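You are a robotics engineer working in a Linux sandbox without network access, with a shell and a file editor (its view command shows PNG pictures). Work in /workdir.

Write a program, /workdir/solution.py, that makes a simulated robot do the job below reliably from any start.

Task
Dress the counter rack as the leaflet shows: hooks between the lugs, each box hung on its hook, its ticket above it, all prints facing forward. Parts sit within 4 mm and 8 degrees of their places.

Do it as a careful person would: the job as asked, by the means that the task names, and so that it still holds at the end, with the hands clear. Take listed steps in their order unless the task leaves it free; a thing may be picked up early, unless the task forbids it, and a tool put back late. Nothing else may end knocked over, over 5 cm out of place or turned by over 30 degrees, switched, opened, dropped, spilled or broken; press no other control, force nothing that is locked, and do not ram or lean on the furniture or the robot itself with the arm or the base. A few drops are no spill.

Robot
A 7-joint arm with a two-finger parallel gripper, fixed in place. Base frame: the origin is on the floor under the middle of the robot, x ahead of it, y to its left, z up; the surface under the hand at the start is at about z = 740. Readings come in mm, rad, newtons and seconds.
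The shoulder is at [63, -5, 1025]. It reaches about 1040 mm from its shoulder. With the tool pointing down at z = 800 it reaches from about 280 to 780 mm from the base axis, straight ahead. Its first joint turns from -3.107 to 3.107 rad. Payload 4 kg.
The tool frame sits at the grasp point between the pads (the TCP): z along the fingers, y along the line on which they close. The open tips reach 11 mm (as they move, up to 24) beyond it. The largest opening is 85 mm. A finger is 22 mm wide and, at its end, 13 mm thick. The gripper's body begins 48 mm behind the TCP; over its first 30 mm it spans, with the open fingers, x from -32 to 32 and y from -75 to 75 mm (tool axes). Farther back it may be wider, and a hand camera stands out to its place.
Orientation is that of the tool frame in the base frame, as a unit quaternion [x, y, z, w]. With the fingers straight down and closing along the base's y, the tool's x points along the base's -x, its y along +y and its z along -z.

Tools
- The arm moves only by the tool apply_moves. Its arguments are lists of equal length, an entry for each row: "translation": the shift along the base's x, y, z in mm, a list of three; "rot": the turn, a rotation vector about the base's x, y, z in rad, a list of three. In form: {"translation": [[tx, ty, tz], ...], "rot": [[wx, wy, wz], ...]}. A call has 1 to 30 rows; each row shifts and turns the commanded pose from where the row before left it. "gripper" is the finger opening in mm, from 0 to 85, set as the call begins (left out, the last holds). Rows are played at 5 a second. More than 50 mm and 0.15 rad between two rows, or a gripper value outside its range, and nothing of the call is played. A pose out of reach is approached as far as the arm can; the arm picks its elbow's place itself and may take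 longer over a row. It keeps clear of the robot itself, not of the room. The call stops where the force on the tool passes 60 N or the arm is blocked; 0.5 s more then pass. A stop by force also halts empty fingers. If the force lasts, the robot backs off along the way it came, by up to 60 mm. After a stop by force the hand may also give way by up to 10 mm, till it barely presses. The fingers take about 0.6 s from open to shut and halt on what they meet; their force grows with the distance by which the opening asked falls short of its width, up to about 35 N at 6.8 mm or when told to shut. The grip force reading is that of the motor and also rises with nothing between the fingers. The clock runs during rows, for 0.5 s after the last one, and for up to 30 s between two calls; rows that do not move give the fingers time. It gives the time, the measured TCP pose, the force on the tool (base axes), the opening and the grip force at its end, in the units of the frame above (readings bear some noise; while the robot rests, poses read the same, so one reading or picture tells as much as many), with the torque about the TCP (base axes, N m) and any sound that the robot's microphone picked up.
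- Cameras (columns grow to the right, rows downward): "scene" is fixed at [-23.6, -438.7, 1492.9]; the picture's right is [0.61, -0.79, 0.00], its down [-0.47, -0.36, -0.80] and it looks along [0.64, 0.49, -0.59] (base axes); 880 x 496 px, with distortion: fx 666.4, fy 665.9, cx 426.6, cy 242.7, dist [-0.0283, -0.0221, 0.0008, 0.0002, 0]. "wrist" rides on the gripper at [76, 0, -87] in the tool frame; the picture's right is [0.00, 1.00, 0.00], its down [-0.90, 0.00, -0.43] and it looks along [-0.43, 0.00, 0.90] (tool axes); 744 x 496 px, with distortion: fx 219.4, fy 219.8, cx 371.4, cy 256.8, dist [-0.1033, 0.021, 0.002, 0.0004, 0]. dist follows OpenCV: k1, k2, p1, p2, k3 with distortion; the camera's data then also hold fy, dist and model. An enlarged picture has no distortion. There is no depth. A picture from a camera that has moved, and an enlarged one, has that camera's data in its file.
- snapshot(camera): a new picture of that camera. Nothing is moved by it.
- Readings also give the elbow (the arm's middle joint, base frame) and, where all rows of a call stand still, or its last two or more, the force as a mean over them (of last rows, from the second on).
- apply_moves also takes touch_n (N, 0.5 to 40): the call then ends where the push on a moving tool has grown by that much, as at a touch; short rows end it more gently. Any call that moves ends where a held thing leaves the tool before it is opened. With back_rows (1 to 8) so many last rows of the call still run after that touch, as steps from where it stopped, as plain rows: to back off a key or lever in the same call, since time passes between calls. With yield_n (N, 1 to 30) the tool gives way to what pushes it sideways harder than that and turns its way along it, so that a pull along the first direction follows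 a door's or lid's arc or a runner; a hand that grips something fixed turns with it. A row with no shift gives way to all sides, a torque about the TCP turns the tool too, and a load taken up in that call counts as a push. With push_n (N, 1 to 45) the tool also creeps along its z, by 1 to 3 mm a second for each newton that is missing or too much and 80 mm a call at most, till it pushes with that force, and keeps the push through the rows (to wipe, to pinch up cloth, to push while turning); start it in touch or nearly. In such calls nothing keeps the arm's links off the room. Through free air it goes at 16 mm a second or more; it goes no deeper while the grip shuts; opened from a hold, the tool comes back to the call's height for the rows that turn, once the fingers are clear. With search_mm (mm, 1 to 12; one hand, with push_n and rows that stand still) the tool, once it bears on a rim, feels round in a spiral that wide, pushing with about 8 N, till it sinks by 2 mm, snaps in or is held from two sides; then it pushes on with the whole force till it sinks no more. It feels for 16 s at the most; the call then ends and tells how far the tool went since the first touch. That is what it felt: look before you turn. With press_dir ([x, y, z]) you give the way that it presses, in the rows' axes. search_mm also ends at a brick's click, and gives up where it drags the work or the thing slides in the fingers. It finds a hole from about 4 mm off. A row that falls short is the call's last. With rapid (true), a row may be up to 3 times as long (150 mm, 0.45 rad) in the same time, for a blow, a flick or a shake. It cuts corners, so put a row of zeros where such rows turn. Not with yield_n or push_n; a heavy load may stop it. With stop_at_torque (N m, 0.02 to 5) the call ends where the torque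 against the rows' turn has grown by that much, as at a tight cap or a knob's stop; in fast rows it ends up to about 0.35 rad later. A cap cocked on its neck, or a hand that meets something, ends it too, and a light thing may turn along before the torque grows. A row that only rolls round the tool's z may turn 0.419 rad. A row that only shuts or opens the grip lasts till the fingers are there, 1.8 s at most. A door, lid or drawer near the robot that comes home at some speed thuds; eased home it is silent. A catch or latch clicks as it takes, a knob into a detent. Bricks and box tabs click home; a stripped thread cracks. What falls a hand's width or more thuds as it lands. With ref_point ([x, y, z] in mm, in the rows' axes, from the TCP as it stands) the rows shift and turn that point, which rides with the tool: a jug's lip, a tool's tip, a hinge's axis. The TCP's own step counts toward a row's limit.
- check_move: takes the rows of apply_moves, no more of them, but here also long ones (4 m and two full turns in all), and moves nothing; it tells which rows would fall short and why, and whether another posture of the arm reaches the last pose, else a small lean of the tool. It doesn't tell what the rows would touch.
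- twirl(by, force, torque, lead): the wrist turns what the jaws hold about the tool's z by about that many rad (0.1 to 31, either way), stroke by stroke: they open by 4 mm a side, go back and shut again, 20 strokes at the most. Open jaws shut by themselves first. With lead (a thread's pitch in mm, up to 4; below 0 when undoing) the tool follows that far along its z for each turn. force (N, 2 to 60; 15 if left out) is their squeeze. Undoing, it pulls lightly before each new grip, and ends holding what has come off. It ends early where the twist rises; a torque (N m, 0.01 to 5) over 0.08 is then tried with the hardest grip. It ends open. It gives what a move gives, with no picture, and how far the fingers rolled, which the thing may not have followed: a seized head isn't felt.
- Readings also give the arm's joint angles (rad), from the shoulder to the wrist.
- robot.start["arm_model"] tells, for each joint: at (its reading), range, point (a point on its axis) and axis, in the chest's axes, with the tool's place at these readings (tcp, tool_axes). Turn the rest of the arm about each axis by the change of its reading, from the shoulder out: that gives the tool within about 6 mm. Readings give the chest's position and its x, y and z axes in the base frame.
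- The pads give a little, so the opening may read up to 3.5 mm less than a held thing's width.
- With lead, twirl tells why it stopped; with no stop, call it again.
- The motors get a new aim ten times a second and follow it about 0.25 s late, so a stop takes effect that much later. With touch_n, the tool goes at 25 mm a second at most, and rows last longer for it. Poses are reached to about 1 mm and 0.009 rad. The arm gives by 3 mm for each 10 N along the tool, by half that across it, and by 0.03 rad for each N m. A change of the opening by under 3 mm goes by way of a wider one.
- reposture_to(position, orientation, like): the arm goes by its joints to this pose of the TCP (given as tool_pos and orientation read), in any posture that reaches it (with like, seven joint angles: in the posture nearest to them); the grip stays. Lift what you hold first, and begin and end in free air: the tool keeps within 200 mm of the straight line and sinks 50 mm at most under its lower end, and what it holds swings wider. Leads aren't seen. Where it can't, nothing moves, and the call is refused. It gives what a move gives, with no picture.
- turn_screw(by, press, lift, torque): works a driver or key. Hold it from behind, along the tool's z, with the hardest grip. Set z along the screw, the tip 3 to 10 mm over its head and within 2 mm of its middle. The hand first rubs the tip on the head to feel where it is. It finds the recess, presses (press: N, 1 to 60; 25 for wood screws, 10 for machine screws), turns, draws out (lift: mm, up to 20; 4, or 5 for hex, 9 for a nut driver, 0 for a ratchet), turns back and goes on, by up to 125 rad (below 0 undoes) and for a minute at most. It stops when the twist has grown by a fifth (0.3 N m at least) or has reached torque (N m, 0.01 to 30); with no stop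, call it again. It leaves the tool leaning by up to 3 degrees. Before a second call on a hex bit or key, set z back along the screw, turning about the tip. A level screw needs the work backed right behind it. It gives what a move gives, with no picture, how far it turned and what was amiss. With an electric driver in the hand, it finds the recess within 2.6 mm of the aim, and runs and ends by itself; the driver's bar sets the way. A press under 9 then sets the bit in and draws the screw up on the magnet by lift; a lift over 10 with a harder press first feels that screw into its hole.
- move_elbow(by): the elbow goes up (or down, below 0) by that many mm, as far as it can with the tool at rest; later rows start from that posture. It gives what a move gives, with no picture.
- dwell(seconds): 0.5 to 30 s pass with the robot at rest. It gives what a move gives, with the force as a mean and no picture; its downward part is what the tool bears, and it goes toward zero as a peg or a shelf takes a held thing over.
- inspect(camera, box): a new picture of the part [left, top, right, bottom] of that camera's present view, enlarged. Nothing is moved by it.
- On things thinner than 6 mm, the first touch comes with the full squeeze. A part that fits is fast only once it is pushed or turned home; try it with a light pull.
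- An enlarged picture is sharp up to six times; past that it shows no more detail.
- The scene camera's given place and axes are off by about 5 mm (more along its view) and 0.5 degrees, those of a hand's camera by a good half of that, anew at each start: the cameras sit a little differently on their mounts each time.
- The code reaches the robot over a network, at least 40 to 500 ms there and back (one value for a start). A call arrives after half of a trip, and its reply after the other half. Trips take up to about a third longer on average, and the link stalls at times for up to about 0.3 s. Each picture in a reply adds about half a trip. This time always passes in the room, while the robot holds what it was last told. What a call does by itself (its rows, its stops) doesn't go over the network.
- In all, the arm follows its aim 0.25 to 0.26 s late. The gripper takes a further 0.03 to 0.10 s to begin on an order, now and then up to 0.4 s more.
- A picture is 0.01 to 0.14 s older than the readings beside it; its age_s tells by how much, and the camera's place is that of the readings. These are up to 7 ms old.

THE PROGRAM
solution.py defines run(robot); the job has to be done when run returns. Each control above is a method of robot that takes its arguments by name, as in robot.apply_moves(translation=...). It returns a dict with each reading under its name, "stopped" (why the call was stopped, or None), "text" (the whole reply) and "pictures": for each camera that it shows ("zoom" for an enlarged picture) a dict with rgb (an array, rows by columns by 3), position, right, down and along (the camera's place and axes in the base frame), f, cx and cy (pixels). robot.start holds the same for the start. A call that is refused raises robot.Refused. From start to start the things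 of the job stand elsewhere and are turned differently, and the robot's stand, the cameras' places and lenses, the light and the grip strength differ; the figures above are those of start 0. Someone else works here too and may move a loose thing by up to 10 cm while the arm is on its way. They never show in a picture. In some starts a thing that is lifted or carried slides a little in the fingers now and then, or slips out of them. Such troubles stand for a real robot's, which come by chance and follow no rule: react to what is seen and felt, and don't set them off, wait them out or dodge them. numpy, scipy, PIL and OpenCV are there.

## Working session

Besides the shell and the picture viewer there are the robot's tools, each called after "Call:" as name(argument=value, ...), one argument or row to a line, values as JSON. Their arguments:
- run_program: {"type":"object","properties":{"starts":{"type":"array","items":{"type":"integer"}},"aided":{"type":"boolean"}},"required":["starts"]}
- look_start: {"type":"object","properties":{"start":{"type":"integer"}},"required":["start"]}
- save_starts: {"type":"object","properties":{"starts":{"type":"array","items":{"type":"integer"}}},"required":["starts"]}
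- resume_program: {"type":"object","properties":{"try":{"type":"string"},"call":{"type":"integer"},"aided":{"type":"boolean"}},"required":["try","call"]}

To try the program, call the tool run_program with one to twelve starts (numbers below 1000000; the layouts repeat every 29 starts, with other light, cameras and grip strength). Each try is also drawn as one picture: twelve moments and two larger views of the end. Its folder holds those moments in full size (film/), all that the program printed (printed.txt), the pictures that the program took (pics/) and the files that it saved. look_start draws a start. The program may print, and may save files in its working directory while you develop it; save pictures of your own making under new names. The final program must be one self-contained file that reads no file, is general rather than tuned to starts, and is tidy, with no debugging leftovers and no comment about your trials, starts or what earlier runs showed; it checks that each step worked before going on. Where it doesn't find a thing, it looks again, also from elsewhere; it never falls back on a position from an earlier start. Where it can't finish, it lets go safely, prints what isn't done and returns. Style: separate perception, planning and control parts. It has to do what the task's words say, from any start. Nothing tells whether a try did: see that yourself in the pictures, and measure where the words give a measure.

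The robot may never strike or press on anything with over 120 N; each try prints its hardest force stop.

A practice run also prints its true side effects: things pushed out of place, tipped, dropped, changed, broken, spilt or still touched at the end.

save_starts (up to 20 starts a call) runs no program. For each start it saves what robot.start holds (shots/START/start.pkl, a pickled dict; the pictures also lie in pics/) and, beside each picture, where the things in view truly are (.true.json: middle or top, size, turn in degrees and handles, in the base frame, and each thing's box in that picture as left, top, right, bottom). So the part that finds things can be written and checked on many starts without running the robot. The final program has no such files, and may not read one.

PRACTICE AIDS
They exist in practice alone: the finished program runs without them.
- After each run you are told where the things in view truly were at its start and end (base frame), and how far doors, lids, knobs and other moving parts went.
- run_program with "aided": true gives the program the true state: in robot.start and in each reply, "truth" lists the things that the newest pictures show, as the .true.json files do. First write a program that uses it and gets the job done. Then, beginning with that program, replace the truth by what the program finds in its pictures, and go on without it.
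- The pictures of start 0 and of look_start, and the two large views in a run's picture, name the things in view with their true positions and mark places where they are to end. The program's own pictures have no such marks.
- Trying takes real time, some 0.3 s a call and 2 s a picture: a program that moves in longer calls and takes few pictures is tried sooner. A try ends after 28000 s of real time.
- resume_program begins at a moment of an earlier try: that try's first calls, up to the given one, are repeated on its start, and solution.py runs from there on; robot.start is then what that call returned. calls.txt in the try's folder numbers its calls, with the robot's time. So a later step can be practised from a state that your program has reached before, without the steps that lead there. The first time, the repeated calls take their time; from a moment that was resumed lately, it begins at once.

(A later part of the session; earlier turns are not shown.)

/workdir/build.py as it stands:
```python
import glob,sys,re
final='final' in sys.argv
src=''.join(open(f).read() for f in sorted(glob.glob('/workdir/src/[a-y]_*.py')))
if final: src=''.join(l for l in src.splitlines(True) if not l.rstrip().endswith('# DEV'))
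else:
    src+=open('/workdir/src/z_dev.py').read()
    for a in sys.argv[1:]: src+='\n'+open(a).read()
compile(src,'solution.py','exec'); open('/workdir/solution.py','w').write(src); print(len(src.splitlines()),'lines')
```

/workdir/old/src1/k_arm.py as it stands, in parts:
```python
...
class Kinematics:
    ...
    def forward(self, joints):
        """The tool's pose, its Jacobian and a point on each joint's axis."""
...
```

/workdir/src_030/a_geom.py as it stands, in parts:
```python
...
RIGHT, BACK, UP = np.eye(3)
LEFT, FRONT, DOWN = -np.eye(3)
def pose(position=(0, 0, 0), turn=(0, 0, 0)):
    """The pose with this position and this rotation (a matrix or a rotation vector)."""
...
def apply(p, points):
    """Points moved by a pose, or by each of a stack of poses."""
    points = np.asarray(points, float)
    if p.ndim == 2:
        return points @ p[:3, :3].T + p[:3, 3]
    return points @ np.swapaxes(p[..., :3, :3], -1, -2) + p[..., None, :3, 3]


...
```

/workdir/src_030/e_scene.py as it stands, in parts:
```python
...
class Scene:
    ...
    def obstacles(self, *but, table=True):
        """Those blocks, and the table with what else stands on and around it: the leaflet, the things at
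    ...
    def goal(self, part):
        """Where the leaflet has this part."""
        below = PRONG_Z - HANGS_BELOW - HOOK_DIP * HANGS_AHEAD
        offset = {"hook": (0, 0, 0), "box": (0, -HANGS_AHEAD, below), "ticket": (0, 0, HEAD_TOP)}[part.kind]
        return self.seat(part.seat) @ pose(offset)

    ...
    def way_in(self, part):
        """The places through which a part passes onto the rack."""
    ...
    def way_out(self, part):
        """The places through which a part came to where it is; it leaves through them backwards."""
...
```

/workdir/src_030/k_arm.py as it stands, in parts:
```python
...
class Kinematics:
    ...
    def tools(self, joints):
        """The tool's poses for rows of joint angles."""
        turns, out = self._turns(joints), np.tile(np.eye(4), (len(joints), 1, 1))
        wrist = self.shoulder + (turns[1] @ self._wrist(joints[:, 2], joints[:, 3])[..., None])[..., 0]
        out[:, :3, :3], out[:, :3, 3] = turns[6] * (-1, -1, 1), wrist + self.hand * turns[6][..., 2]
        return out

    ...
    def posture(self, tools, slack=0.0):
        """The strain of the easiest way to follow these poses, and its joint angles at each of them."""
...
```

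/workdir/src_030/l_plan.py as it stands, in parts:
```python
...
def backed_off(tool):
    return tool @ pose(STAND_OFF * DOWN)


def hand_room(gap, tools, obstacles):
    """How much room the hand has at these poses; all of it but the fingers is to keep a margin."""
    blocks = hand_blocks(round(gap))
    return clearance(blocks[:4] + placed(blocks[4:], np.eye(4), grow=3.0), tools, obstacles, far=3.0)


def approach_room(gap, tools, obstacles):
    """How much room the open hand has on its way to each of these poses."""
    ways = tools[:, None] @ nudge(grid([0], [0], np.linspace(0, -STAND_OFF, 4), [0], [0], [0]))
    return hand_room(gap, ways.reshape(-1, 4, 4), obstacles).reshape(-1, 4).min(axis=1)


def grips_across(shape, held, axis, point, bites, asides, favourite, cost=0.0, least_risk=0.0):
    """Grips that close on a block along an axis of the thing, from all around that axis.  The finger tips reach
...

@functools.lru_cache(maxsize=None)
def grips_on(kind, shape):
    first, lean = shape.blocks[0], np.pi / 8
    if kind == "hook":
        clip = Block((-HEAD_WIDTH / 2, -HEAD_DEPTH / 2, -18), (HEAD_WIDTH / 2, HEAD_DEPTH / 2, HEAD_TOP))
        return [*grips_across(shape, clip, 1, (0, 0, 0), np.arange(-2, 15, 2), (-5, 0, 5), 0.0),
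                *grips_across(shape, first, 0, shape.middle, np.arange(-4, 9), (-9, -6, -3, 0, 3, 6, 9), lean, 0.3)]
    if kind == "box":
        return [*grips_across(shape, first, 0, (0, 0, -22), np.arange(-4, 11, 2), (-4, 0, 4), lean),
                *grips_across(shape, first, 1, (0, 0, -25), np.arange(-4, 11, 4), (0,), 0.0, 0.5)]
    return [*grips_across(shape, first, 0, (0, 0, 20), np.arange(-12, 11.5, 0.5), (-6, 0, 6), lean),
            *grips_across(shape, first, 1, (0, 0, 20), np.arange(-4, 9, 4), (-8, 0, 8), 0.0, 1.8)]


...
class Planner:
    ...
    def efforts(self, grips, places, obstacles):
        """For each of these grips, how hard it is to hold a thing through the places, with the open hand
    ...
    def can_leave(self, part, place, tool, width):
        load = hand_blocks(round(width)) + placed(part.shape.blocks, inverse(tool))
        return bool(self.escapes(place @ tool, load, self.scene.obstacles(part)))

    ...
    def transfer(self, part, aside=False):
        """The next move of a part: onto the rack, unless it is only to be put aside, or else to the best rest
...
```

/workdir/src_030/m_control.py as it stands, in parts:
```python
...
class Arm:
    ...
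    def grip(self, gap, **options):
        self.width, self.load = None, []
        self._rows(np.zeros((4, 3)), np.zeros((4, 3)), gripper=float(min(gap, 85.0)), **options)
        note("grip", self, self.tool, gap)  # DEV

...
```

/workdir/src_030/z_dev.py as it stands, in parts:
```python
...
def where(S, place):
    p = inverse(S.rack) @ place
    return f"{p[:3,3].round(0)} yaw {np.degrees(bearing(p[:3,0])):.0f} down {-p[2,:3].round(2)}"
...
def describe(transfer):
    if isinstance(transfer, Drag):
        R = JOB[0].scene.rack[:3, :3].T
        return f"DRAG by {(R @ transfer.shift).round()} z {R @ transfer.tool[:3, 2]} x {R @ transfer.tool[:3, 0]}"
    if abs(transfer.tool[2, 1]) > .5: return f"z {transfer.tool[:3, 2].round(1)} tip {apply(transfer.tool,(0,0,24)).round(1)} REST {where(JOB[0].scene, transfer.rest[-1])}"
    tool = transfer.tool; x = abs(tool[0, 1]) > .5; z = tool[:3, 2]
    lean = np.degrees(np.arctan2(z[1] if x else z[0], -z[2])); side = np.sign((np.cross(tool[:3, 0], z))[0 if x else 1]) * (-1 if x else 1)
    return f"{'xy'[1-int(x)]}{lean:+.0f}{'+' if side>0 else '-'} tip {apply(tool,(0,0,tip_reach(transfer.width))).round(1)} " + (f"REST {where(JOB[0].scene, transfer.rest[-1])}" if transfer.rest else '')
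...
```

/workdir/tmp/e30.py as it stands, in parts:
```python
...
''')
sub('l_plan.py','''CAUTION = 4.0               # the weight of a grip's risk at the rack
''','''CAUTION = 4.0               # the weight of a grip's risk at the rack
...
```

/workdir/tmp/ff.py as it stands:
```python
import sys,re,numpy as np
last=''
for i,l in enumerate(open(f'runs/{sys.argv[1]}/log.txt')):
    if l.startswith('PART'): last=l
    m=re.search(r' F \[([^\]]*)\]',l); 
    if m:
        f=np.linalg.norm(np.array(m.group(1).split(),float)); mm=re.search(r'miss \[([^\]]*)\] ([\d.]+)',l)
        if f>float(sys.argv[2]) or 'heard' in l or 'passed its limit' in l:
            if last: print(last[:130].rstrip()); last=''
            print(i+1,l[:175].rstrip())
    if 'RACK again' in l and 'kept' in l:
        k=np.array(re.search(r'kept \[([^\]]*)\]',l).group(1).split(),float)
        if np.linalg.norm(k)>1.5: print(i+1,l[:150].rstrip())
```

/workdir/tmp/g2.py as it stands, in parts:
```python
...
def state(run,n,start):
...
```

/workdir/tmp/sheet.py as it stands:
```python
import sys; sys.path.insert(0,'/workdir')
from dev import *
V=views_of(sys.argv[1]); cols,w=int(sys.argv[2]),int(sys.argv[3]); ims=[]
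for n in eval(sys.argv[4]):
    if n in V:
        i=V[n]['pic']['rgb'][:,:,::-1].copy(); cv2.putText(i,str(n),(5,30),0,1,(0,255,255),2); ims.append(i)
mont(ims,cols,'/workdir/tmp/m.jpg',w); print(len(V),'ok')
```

View /workdir/runs/030_start37/film.png

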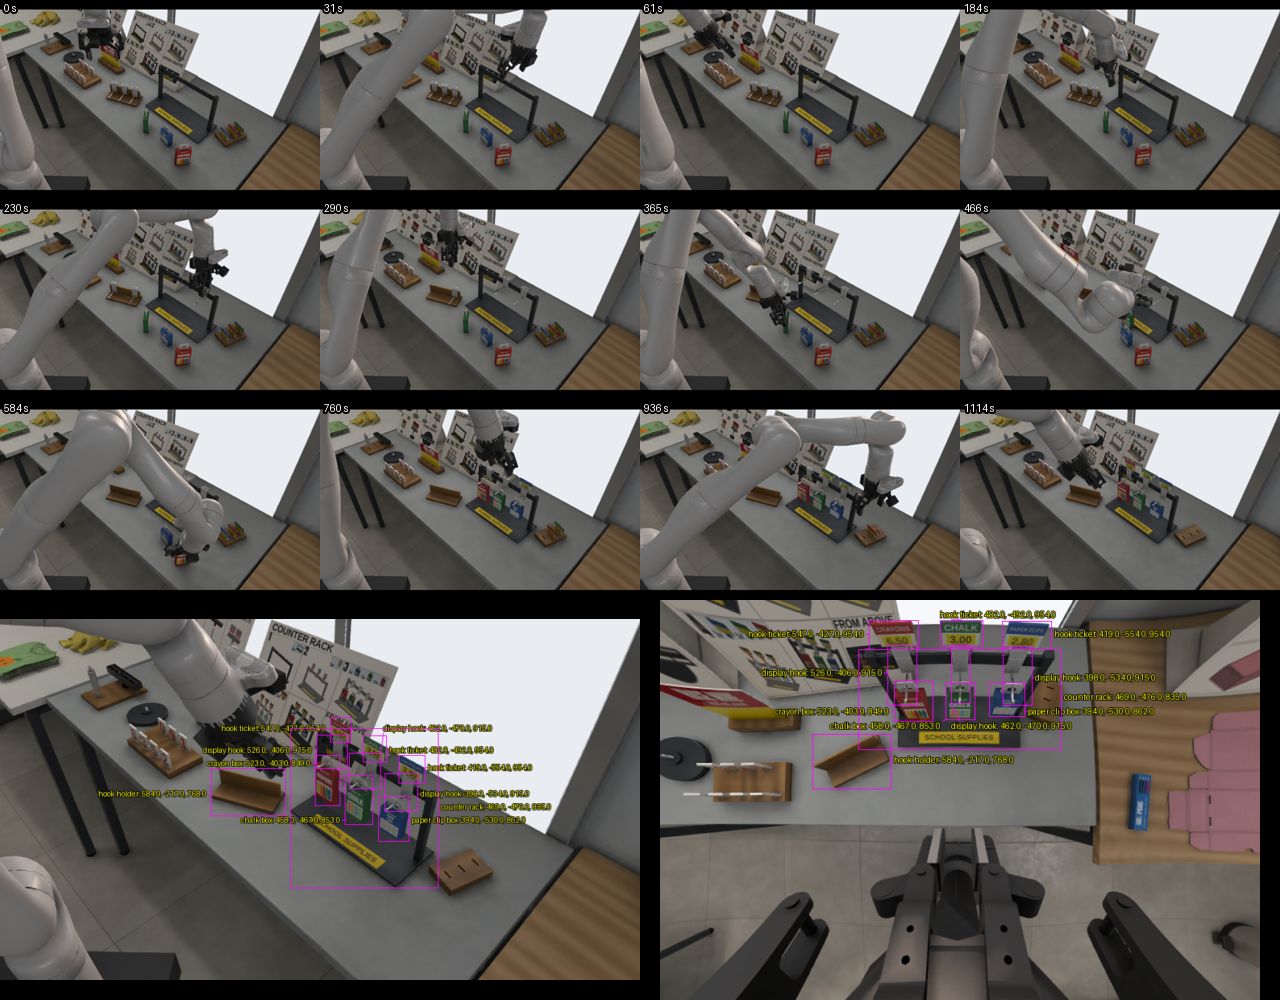

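```bash
cd /workdir; cat > tmp/h8.py <<'E'
from tmp.g4 import *
S,L,V,P=state('030_start37',78,8); K=P.kinematics
part=S.tickets[0]; S.tickets[1].place=S.goal(S.tickets[1]); S.tickets[1].done=True
print(where(S,part.place))
ob=S.obstacles(part); way=S.way_out(part)
for g in grips_on(part.kind,part.shape):
    u=g.tools[g.costs.argmin()]; tools=[way[0]@u,way[-1]@u]
    if tools[1][2,2]>-0.3: continue
    d=describe(u)
    if d[-1]=='-' and d[0]=='x': continue
    s=K.posture(tools+[backed_off(tools[1])]); s2=K.posture(tools+[backed_off(tools[1])],0.2)
    held=np.array(way)[:,None]@g.tools
    room=hand_room(g.width,held.reshape(-1,4,4),ob).reshape(2,-1).min(0)
    ap=approach_room(g.width+8,held[-1],ob)
    e=P.efforts(g,way,ob)
    print(d,round(s[0],1),round(s2[0],1),s2[1][:,3],round(room.max(),1),round(ap.max(),1),round(e.min(),1), np.isfinite(e).any() and P.can_leave(part,way[0],g.tools[e.argmin()],g.width), round(P.efforts(g,S.way_in(part),ob).min(),1))
E
python3 -m tmp.h8; sed -n 455,470p runs/030_start37/log.txt | cut -c1-160
```

```text
[223.  32.  18.] yaw -18 down [-0.  0. -1.]
x-68+ inf inf [0. 0. 0.] -119.4 -181.0 inf False inf
x-56+ inf inf [0. 0. 0.] -94.0 -149.4 inf False inf
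x-45+ inf inf [0. 0. 0.] -56.4 -103.6 inf False inf
x-34+ inf inf [0. 0. 0.] -8.1 -45.2 inf False inf
x-23+ inf inf [0. 0. 0.] 3.0 3.0 inf False inf
x-11+ inf inf [0. 0. 0.] 3.0 3.0 inf False inf
x+0+ inf inf [0. 0. 0.] 3.0 3.0 inf False 0.2
x+11+ 0.0 0.0 [0.81 0.83 0.86] -2.7 -10.1 inf False 0.0
x+23+ 0.0 0.0 [1.17 1.19 1.27] -10.5 -10.8 inf False 0.0
x+34+ 0.1 0.1 [1.45 1.45 1.59] -10.5 -10.8 inf False 0.0
x+45+ 0.1 0.1 [1.65 1.65 1.83] -10.5 -10.6 inf False 0.6
x+56+ 0.0 0.0 [1.78 1.77 1.99] -10.5 -10.5 inf False 0.0
x+68+ 0.0 0.0 [1.86 1.84 2.08] -10.4 -10.4 inf False 0.5
y-68+ inf inf [0. 0. 0.] -18.0 -33.8 inf False inf
y-68- inf inf [0. 0. 0.] 3.0 3.0 inf False inf
y-56+ inf inf [0. 0. 0.] -6.0 -6.0 inf False inf
y-56- inf inf [0. 0. 0.] 3.0 3.0 inf False inf
y-45+ inf inf [0. 0. 0.] 3.0 3.0 inf False 0.5
y-45- inf inf [0. 0. 0.] 3.0 3.0 inf False 0.5
y-34+ inf inf [0. 0. 0.] 3.0 3.0 inf False 0.3
y-34- inf inf [0. 0. 0.] 3.0 3.0 inf False 0.3
y-23+ inf inf [0. 0. 0.] 3.0 3.0 inf False 0.2
y-23- inf inf [0. 0. 0.] 3.0 3.0 inf False 0.2
y-11+ inf inf [0. 0. 0.] 3.0 3.0 inf False 0.2
y-11- inf inf [0. 0. 0.] 3.0 3.0 inf False 0.2
y+0+ inf inf [0. 0. 0.] 3.0 3.0 inf False 0.3
y+0- inf inf [0. 0. 0.] -2.5 -2.5 inf False 0.3
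y+11+ inf inf [0.   0.09 0.  ] -3.4 -3.4 inf False 0.5
y+11- inf inf [0.   0.09 0.  ] -3.7 -5.4 inf False 0.5
y+23+ inf inf [0. 0. 0.] -10.2 -21.4 inf False 1.1
y+23- inf inf [0. 0. 0.] -10.2 -21.4 inf False 1.1
y+34+ inf inf [0. 0. 0.] -21.5 -21.5 inf False inf
y+34- inf inf [0. 0. 0.] -21.5 -21.5 inf False inf
y+45+ inf inf [0. 0. 0.] -21.5 -21.5 inf False inf
y+45- inf inf [0. 0. 0.] -21.5 -21.5 inf False inf
y+56+ inf inf [0. 0. 0.] -21.5 -34.1 inf False inf
y+56- inf inf [0. 0. 0.] -21.5 -34.1 inf False inf
y+68+ inf inf [0. 0. 0.] -21.5 -82.1 inf False inf
y+68- inf inf [0. 0. 0.] -21.5 -82.1 inf False inf
      move t=860.0 at [  1.6  -5.2 248.1] miss [ 0.4 -0.7  0. ] 0.008 F [-0.4  0.1  0.3] gap 53.9  
      move t=860.9 at [  1.3  -6.8 247.8] miss [-0.5  0.7 -0.3] 0.009 F [-0.4  0.6 -0.8] gap 53.9  
      move t=861.7 at [  1.4  -5.2 247.8] miss [ 0.6 -0.5 -0.3] 0.008 F [ 0.9  0.5 -0.8] gap 53.9  
      move t=864.3 at [  0.9  -5.5 233.3] miss [0.2 0.6 0.2] 0.006 F [ 2.4  0.6 -0.2] gap 53.9 {'touch_n': 4.0} 
  TICKET height 3.2551799650060147
      move t=865.1 at [  0.9  -4.5 233.4] miss [ 0.5 -0.8  0.3] 0.005 F [3.3 0.  0.2] gap 53.9  
      move t=866.5 at [  1.1  -4.2 230. ] miss [ 0.4 -1.   2.4] 0.007 F [ 3.4 -0.4  2.3] gap 53.9 {'touch_n': 4.0} 
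  TICKET down -0.11949476468687337 [-2.11  2.69  2.3 ]
      grip t=868.5 at [  1.1  -4.2 230. ] miss [0. 0. 0.] 0.000 F [-0.9 -0.4  0.4] gap 69.9 70.0 
      move t=870.4 at [  1.  -21.5 296.8] miss [-1.1  1.3 -1.5] 0.009 F [ 0.6 -0.8 -0.1] gap 69.9  
      picture 78 f=1297 real 1330
    fit green ticket pics [78] score 0.84 sup 1.00 moved [ 0.6 -0.2  0.2] [ 2.3  0.1 -0. ] TRUE err [-0.  -1.3 -0.4] tilt 4/3
  JUDGE green ticket 0.84 misfit 0.46 [ 1.8 -1.8  0.1] [3.6 0.  0.4]
NO GRIP red ticket [223.  32.  18.] yaw -18 down [-0.  0. -1.]
TROUBLE out of sight or out of reach: red ticket
      swing t=878.6 at [   6.2 -140.   342.4] miss [0.3 0.1 0.3] 0.001 F [-0.2  0.   0.7] gap 69.9 [-0.95  0.25 -0.02  1.51 -0.06  1.06  0.18] off 0.02 
```

```bash
cd /workdir; sed -n '/^def between_pads/,/^$/p' src/*.py; python3 - <<'E'
from tmp.ed import *
cut('l_plan.py','    return [*grips_across(shape, first, 0, (0, 0, 20)','@functools','''    flat = list(grips_across(shape, first, 1, (0, 0, 20), np.arange(-4, 9, 4), (-8, 0, 8), 0.0, 1.8))
    tipping = [grips._replace(tools=pose(8 * UP, tip * RIGHT) @ pose(8 * DOWN) @ grips.tools, costs=grips.costs + 8 * tip)
               for grips in flat if grips.tools[0, 2, 2] < -0.95 for tip in (0.08, 0.16)]
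    return [*grips_across(shape, first, 0, (0, 0, 20), np.arange(-12, 11.5, 0.5), (-6, 0, 6), lean), *flat, *tipping]


''')
sub('l_plan.py','''def grips_on(kind, shape):
    first''','''def grips_on(kind, shape):
    """All grips on a part.  A ticket has play in a slot, so a grip on its faces may also tip it forward."""
    first''')
E
cat > tmp/h9.py <<'E'
from tmp.g4 import *
for n in (65,78):
    S,L,V,P=state('030_start37',n,8); K=P.kinematics
    part=S.tickets[0]
    if n==78: S.tickets[1].place=S.goal(S.tickets[1]); S.tickets[1].done=True
    S.tickets[2].place=S.goal(S.tickets[2]); S.tickets[2].done=True
    t0=time.time(); tr=P.transfer(part); print(where(S,part.place), tr and (tr.tool[:3,2], tr.rest), time.time()-t0)
E
python3 -m tmp.h9
```

```text
def between_pads(hand, grip):
    """A thing's pose in the tool frame once the pads, closing as in this grip, have squared and centred it."""
    axis, pivot = hand[:3, :3] @ grip[:3, 1], apply(hand, grip[:3, 3])
    return pose(pivot * (1, 0, 1), np.cross(axis, BACK)) @ pose(-pivot) @ hand

[225.  36.  19.] yaw -18 down [-0.    0.05 -1.  ] (array([ 0.  ,  0.16, -0.99]), None) 4.308820486068726
[223.  32.  18.] yaw -18 down [-0.  0. -1.] (array([ 0.  ,  0.08, -1.  ]), None) 4.9156084060668945
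```

```bash
cd /workdir; f=$(grep -l "^def between_pads" src/*.py); python3 - <<E
from tmp.ed import *
sub('$(basename $f)','''    axis, pivot = hand[:3, :3] @ grip[:3, 1], apply(hand, grip[:3, 3])
''','''    closing = np.round(grip[:3, 1])
    axis, pivot = hand[:3, :3] @ closing, apply(hand, grip[:3, 3] * (1, 1 - abs(closing[1]), 1))
''')
E
python3 build.py && python3 -c "import solution"
```

```text
2168 lines
```

Call:
run_program(
  starts=[66,47,48,49],
)

```text
start 66: the program ran to its end; ended at 3083 s after 1113 calls; force stops 0; side effects: none; picture: runs/031_start66/film.png
truly, at the start (base frame, mm): display hook middle [586.0, -161.0, 787.0], turned -111.0 degrees; crayon box middle [223.0, -469.0, 797.0], turned -80.0 degrees; hook ticket middle [352.0, -679.0, 770.0], turned -153.0 degrees; display hook middle [567.0, -211.0, 787.0], turned -111.0 degrees; chalk box middle [391.0, -332.0, 793.0], turned 175.0 degrees; hook ticket middle [368.0, -709.0, 770.0], turned -153.0 degrees; display hook middle [548.0, -261.0, 787.0], turned -111.0 degrees; paper clip box middle [324.0, -413.0, 784.0], turned -147.0 degrees; hook ticket middle [335.0, -644.0, 770.0], turned -153.0 degrees; hook holder middle [585.0, -218.0, 768.0], turned -111.0 degrees; number two tile middle [677.0, -2.0, 776.0], turned -135.0 degrees; number five tile middle [713.0, 34.0, 776.0], turned -135.0 degrees; number one tile middle [746.0, -35.0, 776.0], turned -135.0 degrees
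truly, at the end (base frame, mm): display hook middle [526.0, -406.0, 915.0], turned -135.0 degrees; crayon box middle [522.0, -402.0, 849.0], turned -135.0 degrees; hook ticket middle [546.0, -427.0, 954.0], turned -135.0 degrees; display hook middle [399.0, -534.0, 915.0], turned -135.0 degrees; chalk box middle [459.0, -466.0, 853.0], turned -136.0 degrees; hook ticket middle [483.0, -491.0, 954.0], turned -135.0 degrees; display hook middle [462.0, -470.0, 915.0], turned -135.0 degrees; paper clip box middle [396.0, -531.0, 862.0], turned -136.0 degrees; hook ticket middle [419.0, -555.0, 954.0], turned -136.0 degrees; counter rack middle [469.0, -476.0, 835.0], turned -135.0 degrees; ticket holder middle [166.0, -533.0, 749.0], turned 135.0 degrees; hook holder middle [589.0, -219.0, 768.0], turned -111.0 degrees
Looking again: a part slipped from the fingers
Looking again: the right hook sits oddly in the fingers
Looking again: a part slipped from the fingers
Looking again: a part slipped from the fingers
Looking again: the red box is not as it was seen before
Looking again: the blue ticket does not go into its place
Looking again: the blue ticket is not as it was seen before
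Looking again: the blue ticket sits oddly in the fingers
The rack is dressed.

start 47: the program ran to its end; ended at 876 s after 384 calls; force stops 0; side effects: none; picture: runs/031_start47/film.png
truly, at the start (base frame, mm): display hook middle [283.0, 431.0, 787.0], turned -84.0 degrees; crayon box middle [558.0, 33.0, 797.0], turned -65.0 degrees; hook ticket middle [742.0, 51.0, 770.0], turned -27.0 degrees; display hook middle [288.0, 377.0, 787.0], turned -84.0 degrees; chalk box middle [406.0, 172.0, 793.0], turned -71.0 degrees; hook ticket middle [758.0, 81.0, 770.0], turned -27.0 degrees; display hook middle [294.0, 324.0, 787.0], turned -84.0 degrees; paper clip box middle [493.0, 168.0, 784.0], turned -43.0 degrees; hook ticket middle [725.0, 17.0, 770.0], turned -27.0 degrees
truly, at the end (base frame, mm): display hook middle [640.0, 221.0, 915.0], turned -45.0 degrees; crayon box middle [510.0, 347.0, 849.0], turned -45.0 degrees; hook ticket middle [533.0, 370.0, 954.0], turned -45.0 degrees; display hook middle [575.0, 286.0, 915.0], turned -45.0 degrees; chalk box middle [572.0, 283.0, 853.0], turned -45.0 degrees; hook ticket middle [596.0, 307.0, 954.0], turned -45.0 degrees; display hook middle [512.0, 349.0, 915.0], turned -45.0 degrees; paper clip box middle [637.0, 218.0, 862.0], turned -45.0 degrees; hook ticket middle [661.0, 242.0, 954.0], turned -45.0 degrees; counter rack middle [582.0, 292.0, 835.0], turned -45.0 degrees; hook holder middle [307.0, 379.0, 768.0], turned -84.0 degrees
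The rack is dressed.

start 48: the program ran to its end; ended at 1172 s after 484 calls; force stops 0; side effects: none; picture: runs/031_start48/film.png
truly, at the start (base frame, mm): display hook middle [179.0, 451.0, 787.0], turned -48.0 degrees; crayon box middle [510.0, 179.0, 797.0], turned -10.0 degrees; hook ticket middle [617.0, 109.0, 770.0], turned -39.0 degrees; display hook middle [215.0, 411.0, 787.0], turned -48.0 degrees; chalk box middle [442.0, 261.0, 793.0], turned 58.0 degrees; hook ticket middle [638.0, 135.0, 770.0], turned -39.0 degrees; display hook middle [251.0, 371.0, 787.0], turned -48.0 degrees; paper clip box middle [386.0, 194.0, 784.0], turned -66.0 degrees; hook ticket middle [593.0, 79.0, 770.0], turned -39.0 degrees; hook holder middle [230.0, 424.0, 768.0], turned -48.0 degrees; number two tile middle [37.0, 571.0, 776.0], turned -45.0 degrees
truly, at the end (base frame, mm): display hook middle [568.0, 293.0, 915.0], turned -45.0 degrees; crayon box middle [439.0, 417.0, 849.0], turned -45.0 degrees; hook ticket middle [462.0, 441.0, 954.0], turned -44.0 degrees; display hook middle [505.0, 356.0, 915.0], turned -45.0 degrees; chalk box middle [503.0, 353.0, 853.0], turned -45.0 degrees; hook ticket middle [526.0, 377.0, 954.0], turned -45.0 degrees; display hook middle [442.0, 420.0, 915.0], turned -45.0 degrees; paper clip box middle [565.0, 290.0, 862.0], turned -45.0 degrees; hook ticket middle [589.0, 314.0, 954.0], turned -45.0 degrees; counter rack middle [512.0, 363.0, 835.0], turned -45.0 degrees; hook holder middle [229.0, 424.0, 768.0], turned -48.0 degrees; ticket holder middle [615.0, 108.0, 749.0], turned -39.0 degrees
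Looking again: a part slipped from the fingers
The rack is dressed.

start 49: the program ran to its end; ended at 887 s after 378 calls; force stops 0; side effects: none; picture: runs/031_start49/film.png
truly, at the start (base frame, mm): display hook middle [170.0, 482.0, 787.0], turned -38.0 degrees; crayon box middle [456.0, 117.0, 797.0], turned -23.0 degrees; hook ticket middle [643.0, 134.0, 770.0], turned -60.0 degrees; display hook middle [212.0, 448.0, 787.0], turned -38.0 degrees; chalk box middle [389.0, 252.0, 793.0], turned -65.0 degrees; hook ticket middle [672.0, 151.0, 770.0], turned -60.0 degrees; display hook middle [255.0, 415.0, 787.0], turned -38.0 degrees; paper clip box middle [480.0, 203.0, 784.0], turned -94.0 degrees; hook ticket middle [610.0, 115.0, 770.0], turned -60.0 degrees; ticket holder middle [642.0, 133.0, 749.0], turned -60.0 degrees; pen carton middle [714.0, -127.0, 748.0], turned 39.0 degrees
truly, at the end (base frame, mm): display hook middle [505.0, 356.0, 915.0], turned -45.0 degrees; crayon box middle [438.0, 416.0, 849.0], turned -45.0 degrees; hook ticket middle [462.0, 441.0, 954.0], turned -45.0 degrees; display hook middle [569.0, 292.0, 915.0], turned -45.0 degrees; chalk box middle [502.0, 353.0, 853.0], turned -46.0 degrees; hook ticket middle [526.0, 377.0, 954.0], turned -45.0 degrees; display hook middle [442.0, 420.0, 915.0], turned -45.0 degrees; paper clip box middle [565.0, 288.0, 862.0], turned -45.0 degrees; hook ticket middle [590.0, 313.0, 954.0], turned -45.0 degrees; counter rack middle [512.0, 363.0, 835.0], turned -45.0 degrees; hook holder middle [225.0, 464.0, 768.0], turned -38.0 degrees; ticket holder middle [642.0, 134.0, 749.0], turned -61.0 degrees
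The rack is dressed.
```

```bash
cd /workdir; for s in 66 48; do echo "== $s"; grep -n "^PART\|^TROUBLE\|^NO GRIP\|^END\|LOST\|REFUSED" runs/031_start$s/log.txt | cut -c1-165; python3 tmp/ff.py 031_start$s 7 | grep -v "^PART\|LOST"; done; grep "^END" runs/031_start4[79]/log.txt
```

```text
== 66
69:PART right hook [-270. -112.   56.] yaw 24 down [ 0.   -0.02 -1.  ] y+11+ tip [  2.7   0.  -13.7] 
88:      LOST t=222.7 at [ 82.1 -18.2 278.4] miss [0. 0. 0.] 0.000 F [-1.  -0.1 -0.3] gap 0.0  the held thing left the tool; the commanded pose is now the measured o
89:TROUBLE a part slipped from the fingers
153:PART right hook [-41.  12.  20.] yaw 38 down [-1.    0.   -0.01] z [-0.9  0.4  0. ] tip [ -6.2 -49.8 -27. ] REST [ 294. -206.    7.] yaw -45 down [-0.  1. -0.]
172:TROUBLE the right hook sits oddly in the fingers
173:      LOST t=461.7 at [  1.3 -95.3 170.2] miss [0. 0. 0.] 0.000 F [-0.1 -0.7  2.5] gap 0.2  stopped in row 6: the held thing left the tool; the commanded pose is
238:PART right hook [-32.  -6.  20.] yaw 23 down [-1.    0.   -0.01] z [-0.9  0.4  0. ] tip [ -4.3 -30.5 -27. ] REST [ 274. -206.    7.] yaw -45 down [-0.  1. -0.]
269:PART right hook [ 275. -208.    6.] yaw -45 down [-0.01  1.   -0.01] x+90+ tip [ 0.   4.  17.5] 
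343:PART left hook [-319. -133.   56.] yaw 23 down [ 0.01 -0.03 -1.  ] y+0+ tip [  0.   0. -14.] 
379:PART middle hook [-221.  -89.   56.] yaw 24 down [-0.   -0.02 -1.  ] y+0+ tip [  0.   0. -14.] 
415:PART green box [ -47. -179.   80.] yaw -49 down [ 0.  0. -1.] x+23+ tip [  0.    3.8 -31.2] 
451:PART red box [ 169. -201.   88.] yaw 54 down [-0. -0. -1.] x+23+ tip [  0.    3.8 -31.2] 
470:      LOST t=1109.7 at [  79.  -155.2  232.4] miss [0. 0. 0.] 0.000 F [2.1 1.  0.4] gap 0.1  the held thing left the tool; the commanded pose is now the measured
471:TROUBLE a part slipped from the fingers
519:PART red box [ 190. -248.    9.] yaw 42 down [ 0. -1. -0.] x-45- tip [  0.   0. -22.] REST [ 240. -200.   88.] yaw -135 down [-0. -0. -1.]
539:      LOST t=1283.5 at [ 236.2 -211.5  253.6] miss [0. 0. 0.] 0.000 F [ 0.4  0.3 -0.2] gap 0.0  the held thing left the tool; the commanded pose is now the measu
540:TROUBLE a part slipped from the fingers
588:PART red box [114. -73.  18.] yaw -166 down [ 0.01 -0.99 -0.1 ] x-101+ tip [ -0.   -2.  -21.6] REST [-231. -231.    9.] yaw -45 down [-0. -1. -0.]
617:PART red box [-232. -230.    9.] yaw -45 down [-0. -1. -0.] x-45- tip [  0.   0. -22.] REST [ 240. -200.   88.] yaw -135 down [-0. -0. -1.]
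647:TROUBLE the red box is not as it was seen before
697:PART red box [ 258. -223.    9.] yaw -135 down [-0.  1. -0.] x+45+ tip [  0.   0. -22.] 
734:PART blue box [  58. -169.   62.] yaw -12 down [-0. -0. -1.] x+11+ tip [  0.    2.  -31.8] 
772:PART blue ticket [214.   3.  18.] yaw -18 down [-0.   -0.05 -1.  ] y+0+ tip [ 8.  -0.3 12. ] 
856:TROUBLE the blue ticket does not go into its place
897:PART blue ticket [ 253. -198.   20.] yaw 90 down [ 0.01  0.01 -1.  ] x-11- tip [ 0.   7.6 27.7] REST [  86. -200.   13.] yaw 90 down [-0.    0.37 -0.93]
910:TROUBLE the blue ticket is not as it was seen before
936:PART blue ticket [ 252. -199.   20.] yaw -90 down [ 0.    0.01 -1.  ] x+11+ tip [-0.  -7.4 26.7] 
955:TROUBLE the blue ticket sits oddly in the fingers
1037:PART blue ticket [ 110. -168.    1.] yaw 137 down [ 0.01  0.99 -0.15] x+79+ tip [ 0.   2.5 19.5] REST [ 194. -237.   19.] yaw -45 down [-0.  1.  0.]
1103:PART blue ticket [ 195. -235.   19.] yaw -46 down [-0.  1.  0.] x+68+ tip [ 0.   5.6 11.2] 
1146:PART red ticket [  83. -197.    1.] yaw 136 down [ 0.  1. -0.] x+90+ tip [ 0.  1. 20.] REST [ 195. -159.   19.] yaw -135 down [-0.  1. -0.]
1221:PART red ticket [ 196. -158.   19.] yaw -135 down [-0.  1.  0.] x+68+ tip [ 0.   5.6 11.2] 
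1263:PART green ticket [ 291. -197.   18.] yaw -90 down [ 0.   -0.01 -1.  ] x+23+ tip [0.  4.2 9.8] 
1369:END 3083.2 real 5249 [('right hook', 4), ('red box', 5), ('red ticket', 2), ('blue ticket', 5)]
831       move t=1854.1 at [ 95.8  -4.9 255.9] miss [-0.9  0.4  1.5] 0.004 F [0.4 0.8 7. ] gap 2.7
832       move t=1854.9 at [ 95.9  -4.8 255.8] miss [-0.9  0.3  1.4] 0.007 F [0.9 1.  8. ] gap 2.7
841       move t=1862.5 at [ 96.5  -4.7 256.1] miss [-0.2 -0.2  2.1] 0.008 F [ 0.8 -0.6  9.1] gap 2.7
842       move t=1863.3 at [ 96.2  -5.7 255.8] miss [-0.7  0.7  1.8] 0.006 F [-0.3 -0.8 11.1] gap 2.7
851       move t=1871.3 at [ 95.3  -3.2 255.9] miss [0.3 0.2 2.9] 0.006 F [-1.6  0.1  8.9] gap 2.7
852       move t=1872.1 at [ 95.1  -2.9 255.8] miss [0.6 0.1 2.8] 0.008 F [-1.5 -0.6 12.9] gap 2.7
== 48
100:PART left hook [-188. -169.   56.] yaw -3 down [-0.   -0.01 -1.  ] y+0+ tip [  0.   0. -14.] 
139:PART middle hook [-242. -167.   56.] yaw -3 down [ 0.01 -0.01 -1.  ] y+0+ tip [  0.   0. -14.] 
176:PART right hook [-296. -164.   56.] yaw -3 down [ 0.01 -0.02 -1.  ] y+0+ tip [  0.   0. -14.] 
214:PART blue box [  31. -231.   62.] yaw -21 down [-0.  0. -1.] x+11+ tip [  0.    2.  -31.8] 
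253:PART green box [  24. -144.   80.] yaw 103 down [-0.  0. -1.] x+11+ tip [  0.    2.  -31.8] 
277:      LOST t=546.3 at [  1.7 -83.1 139.7] miss [0. 0. 0.] 0.000 F [ 1.1 -0.6  0.3] gap 0.1   heard: thud
278:TROUBLE a part slipped from the fingers
351:PART green box [  2. -84.  88.] yaw 0 down [-0.  0. -1.] x+23+ tip [  0.    3.8 -31.2] 
385:PART red box [ 130. -154.   88.] yaw 35 down [-0.  0. -1.] x+23+ tip [  0.    3.8 -31.2] 
421:PART blue ticket [ 259. -165.   18.] yaw 6 down [-0.   -0.05 -1.  ] x+23+ tip [0.  4.2 9.8] 
460:PART red ticket [ 255. -128.   19.] yaw 6 down [ 0.    0.05 -1.  ] x+23+ tip [0.  4.2 9.8] 
496:PART green ticket [251. -94.  18.] yaw 7 down [ 0.   -0.04 -1.  ] x+23+ tip [0.  4.2 9.8] 
589:END 1172.4 real 1817 [('green box', 2)]
runs/031_start47/log.txt:END 876.0 real 1453 []
runs/031_start49/log.txt:END 886.7 real 1486 []
```

```bash
cd /workdir; sed -n 772,812p runs/031_start66/log.txt | cut -c1-190; sed -n 856,870p runs/031_start66/log.txt | cut -c1-150
```

```text
PART blue ticket [214.   3.  18.] yaw -18 down [-0.   -0.05 -1.  ] y+0+ tip [ 8.  -0.3 12. ] 
      move t=1785.3 at [ 91.  -53.  301.2] miss [-0.7  1.1  0.2] 0.000 F [ 0.3 -0.7 -1.1] gap 68.3  
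      swing t=1788.7 at [153.9 -25.4 246. ] miss [-0.4 -0.5 -0.3] 0.004 F [0.4 0.3 0.1] gap 68.3 [-1.09  0.77  0.04  0.91 -0.06  1.31 -0.59] off 0.02 
      swing t=1792.0 at [218.2 -12.2 183. ] miss [-0.4  0.1 -0. ] 0.003 F [-0.3 -0.6  0.6] gap 68.3 [-1.18  0.94  0.04  0.76 -0.04  1.31 -1.46] off 0.04 
      grip t=1793.8 at [218.3 -12.3 182.9] miss [0. 0. 0.] 0.000 F [-0.3 -1.   0.2] gap 18.8 18.6 
      move t=1795.0 at [217.5 -11.1 122.6] miss [ 0.8 -0.2 -0.4] 0.003 F [ 1.   0.  -0.2] gap 18.8  
      picture 121 f=1069 real 3129
    fit blue ticket pics [121] score 0.86 sup 1.00 moved [-1.2 -0.3  0.2] [-0.3 -0.2 -0.3] 
      move t=1798.7 at [218.9  -9.5 103. ] miss [-1.5 -0.7 -0.5] 0.006 F [0.6 0.  0.8] gap 18.8  
      move t=1801.3 at [218.3  -2.3  54. ] miss [1.4 0.  0.2] 0.006 F [-0.7 -0.9  0.7] gap 18.8 {'touch_n': 4.0} 
      picture 122 f=705 real 3138
    fit blue ticket pics [122] score 0.79 sup 0.99 moved [0.2 0.1 0.2] [ 0.  -0.2  0.1] 
      move t=1804.5 at [219.   -3.3  54.1] miss [ 0.3  0.3 -0. ] 0.002 F [ 0.2 -0.3  0. ] gap 18.8 {'touch_n': 4.0} 
      grip t=1806.3 at [218.8  -3.4  54. ] miss [0. 0. 0.] 0.000 F [0.  0.9 1.3] gap 2.7 0 
      grip t=1807.8 at [218.7  -3.4  54.1] miss [0. 0. 0.] 0.000 F [ 0.  -0.3 -0.4] gap 2.7 0 
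      move t=1809.0 at [220.3  -4.2  77.6] miss [-1.7 -0.6 -0.5] 0.003 F [-0.3  0.8 -1.2] gap 2.7  
      picture 123 f=772 real 3151
    held blue ticket pics [123] score 0.75 sup 0.85 moved [ 0.3 -0.4  0.4] [-0.4  0.1  0.5] 
      move t=1814.1 at [216.6 -10.2 292.3] miss [ 0.3  2.  -0.1] 0.003 F [-0.7 -0.5 -1.6] gap 2.7  
      swing t=1816.3 at [153.9 -10.8 266.6] miss [ 0.3 -0.2 -0.5] 0.003 F [ 0.8 -0.2 -0.2] gap 2.7 [-1.    1.01  0.56  0.38 -0.47  1.78 -1.31] off 0.03 
      swing t=1818.4 at [ 97.1  -2.4 276. ] miss [ 0.   0.4 -0.2] 0.003 F [ 0.8  0.  -2. ] gap 2.7 [-0.82  1.02  1.04  0.44 -0.89  1.84 -1.14] off 0.05 
      picture 124 f=374 real 3169
  RACK again 0.60 0.86 [0.1 0.2 0. ] [ 0.  -0.   0.1] 
      move t=1822.4 at [ 97.3  -2.6 261.6] miss [-0.2  0.3  0.4] 0.006 F [ 0.4  0.5 -0.7] gap 2.7  
      picture 125 f=738 real 3178
    held blue ticket pics [125] score 0.71 sup 0.93 moved [-0.3  0.3 -0.4] [ 0.6  0.7 -0.6] 
    fit right hook pics [125] score -0.05 sup 0.37 moved [-0.4  0.6 -0. ] [-0.5  0.1  0.4] 
      move t=1826.1 at [ 98.   -3.9 257.1] miss [ 0.  -0.3  0.4] 0.003 F [-0.2 -0.3  0.7] gap 2.7  
      move t=1826.9 at [ 97.7  -3.9 257.1] miss [ 0.2 -0.1  0.4] 0.001 F [0.1 0.1 0.6] gap 2.7  
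      move t=1827.7 at [ 96.2  -4.7 256.9] miss [0.7 1.5 0.2] 0.008 F [-0.2 -0.3  0.4] gap 2.7  
      move t=1828.5 at [ 99.5  -3.8 256.6] miss [-1.  -1.5 -0.1] 0.003 F [0.3 0.7 2.2] gap 2.7  
      move t=1830.2 at [ 99.1  -3.  256.6] miss [-0.7 -1.2 14.9] 0.006 F [ 0.1 -0.1  1.7] gap 2.7 {'touch_n': 4.0} stopped in row 5: the force on the tool changed by as much as was asked; th
  TICKET height 17.86739882725346
      move t=1831.3 at [ 97.4  -4.7 262.3] miss [ 0.   0.5 -0.4] 0.005 F [ 0.2 -0.2 -1.6] gap 2.7  
      picture 126 f=745 real 3196
    held blue ticket pics [126] score 0.71 sup 0.92 moved [ 0.1 -0.3  0.1] [-0.  -0.  -0.1] 
    fit right hook pics [126] score -0.04 sup 0.36 moved [-0.5 -0.2  0. ] [ 0.4  0.1 -0.2] 
      move t=1834.9 at [ 97.7  -3.6 257.1] miss [ 0.4 -0.3  0.5] 0.005 F [ 0.2  0.5 -0.1] gap 2.7  
      move t=1835.9 at [ 97.7  -3.6 256.7] miss [ 0.4 -0.3  0.1] 0.006 F [ 0.7 -0.1  2. ] gap 2.7  
      move t=1836.8 at [ 97.6  -5.  256.7] miss [-0.5  0.7  0.1] 0.006 F [-0.3 -0.6  2.2] gap 2.7  
      move t=1837.6 at [ 97.8  -4.9 256.5] miss [-0.6  0.5 -0.1] 0.007 F [0.7 0.1 2.7] gap 2.7  
TROUBLE the blue ticket does not go into its place
      move t=1876.2 at [ 93.5 -13.5 270.2] miss [ 0.1  0.2 -2.1] 0.002 F [ 0.8  0.2 -2. ] gap 2.7  
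      move t=1877.4 at [ 93.9 -15.1 317.1] miss [-1.4  0.9  1.9] 0.000 F [ 0.5  0.9 -1.5] gap 2.7  
      swing t=1880.1 at [ 218.9 -104.5  247.1] miss [-0.2 -0.   0.6] 0.006 F [ 0.  -0.6 -0.7] gap 2.7 [-1.17  0.9   0.51  0.72 -0.55  1.73 -1.76] off 
      swing t=1882.5 at [ 245.6 -205.4  193.3] miss [-0.5 -0.3 -0.2] 0.002 F [-1.   0.1 -1.7] gap 2.7 [-1.49  0.82  0.06  1.04 -0.29  1.57 -2.34] off 
      move t=1884.3 at [ 243.4 -204.3   88.1] miss [ 1.8  0.5 -0.4] 0.003 F [-0.3  0.2  0. ] gap 2.7  
      move t=1886.0 at [ 245.5 -204.4   79.8] miss [ 0.3 -0.9 38.3] 0.003 F [0.6 0.4 1.7] gap 2.7 {'touch_n': 4.0} stopped in row 5: the force on the 
      grip t=1887.7 at [ 245.3 -204.8   82.7] miss [0. 0. 0.] 0.000 F [ 0.2 -0.8  5.4] gap 18.4 18.6 
      move t=1889.5 at [ 271.8 -202.6  144.3] miss [-0.5 -0.  -3.3] 0.003 F [-0.1 -0.7  0. ] gap 18.4  
      move t=1890.6 at [ 270.9 -201.8  189.3] miss [1.2 0.  0. ] 0.003 F [ 0.   0.3 -0.8] gap 18.4  
      swing t=1894.0 at [ 177.9 -191.   258.5] miss [-0.3  0.2 -0.1] 0.003 F [ 0.  -0.3  0.3] gap 18.4 [-1.33  0.54  0.07  1.3  -0.25  1.35 -1.45] off
      swing t=1897.3 at [  81.2 -219.7  305.7] miss [0.5 0.6 0.4] 0.004 F [ 0.3 -0.2  0.2] gap 18.4 [-1.18  0.2   0.02  1.67 -0.18  1.08 -0.6 ] off 0.
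      swing t=1900.6 at [   0.5 -278.4  324. ] miss [ 0.3 -0.2  0.6] 0.005 F [0.1 0.3 1.1] gap 18.4 [-0.99 -0.14  0.    2.03 -0.12  0.81  0.26] off 0.
      grip t=1902.4 at [   0.5 -278.2  323.9] miss [0. 0. 0.] 0.000 F [ 0.5 -0.5  0.7] gap 84.9 85 
      swing t=1905.7 at [ 281.2 -254.9  294.4] miss [-0.5 -0.7 -0.3] 0.008 F [ 0.  -0.9 -0.7] gap 84.9 [-1.68  0.3   0.02  1.63 -0.44  0.97  1.12] off
```

```bash
cd /workdir; python3 tmp/sheet.py 031_start66 3 480 "[121,122,123,124,125,126]"
```

```text
205 ok
```

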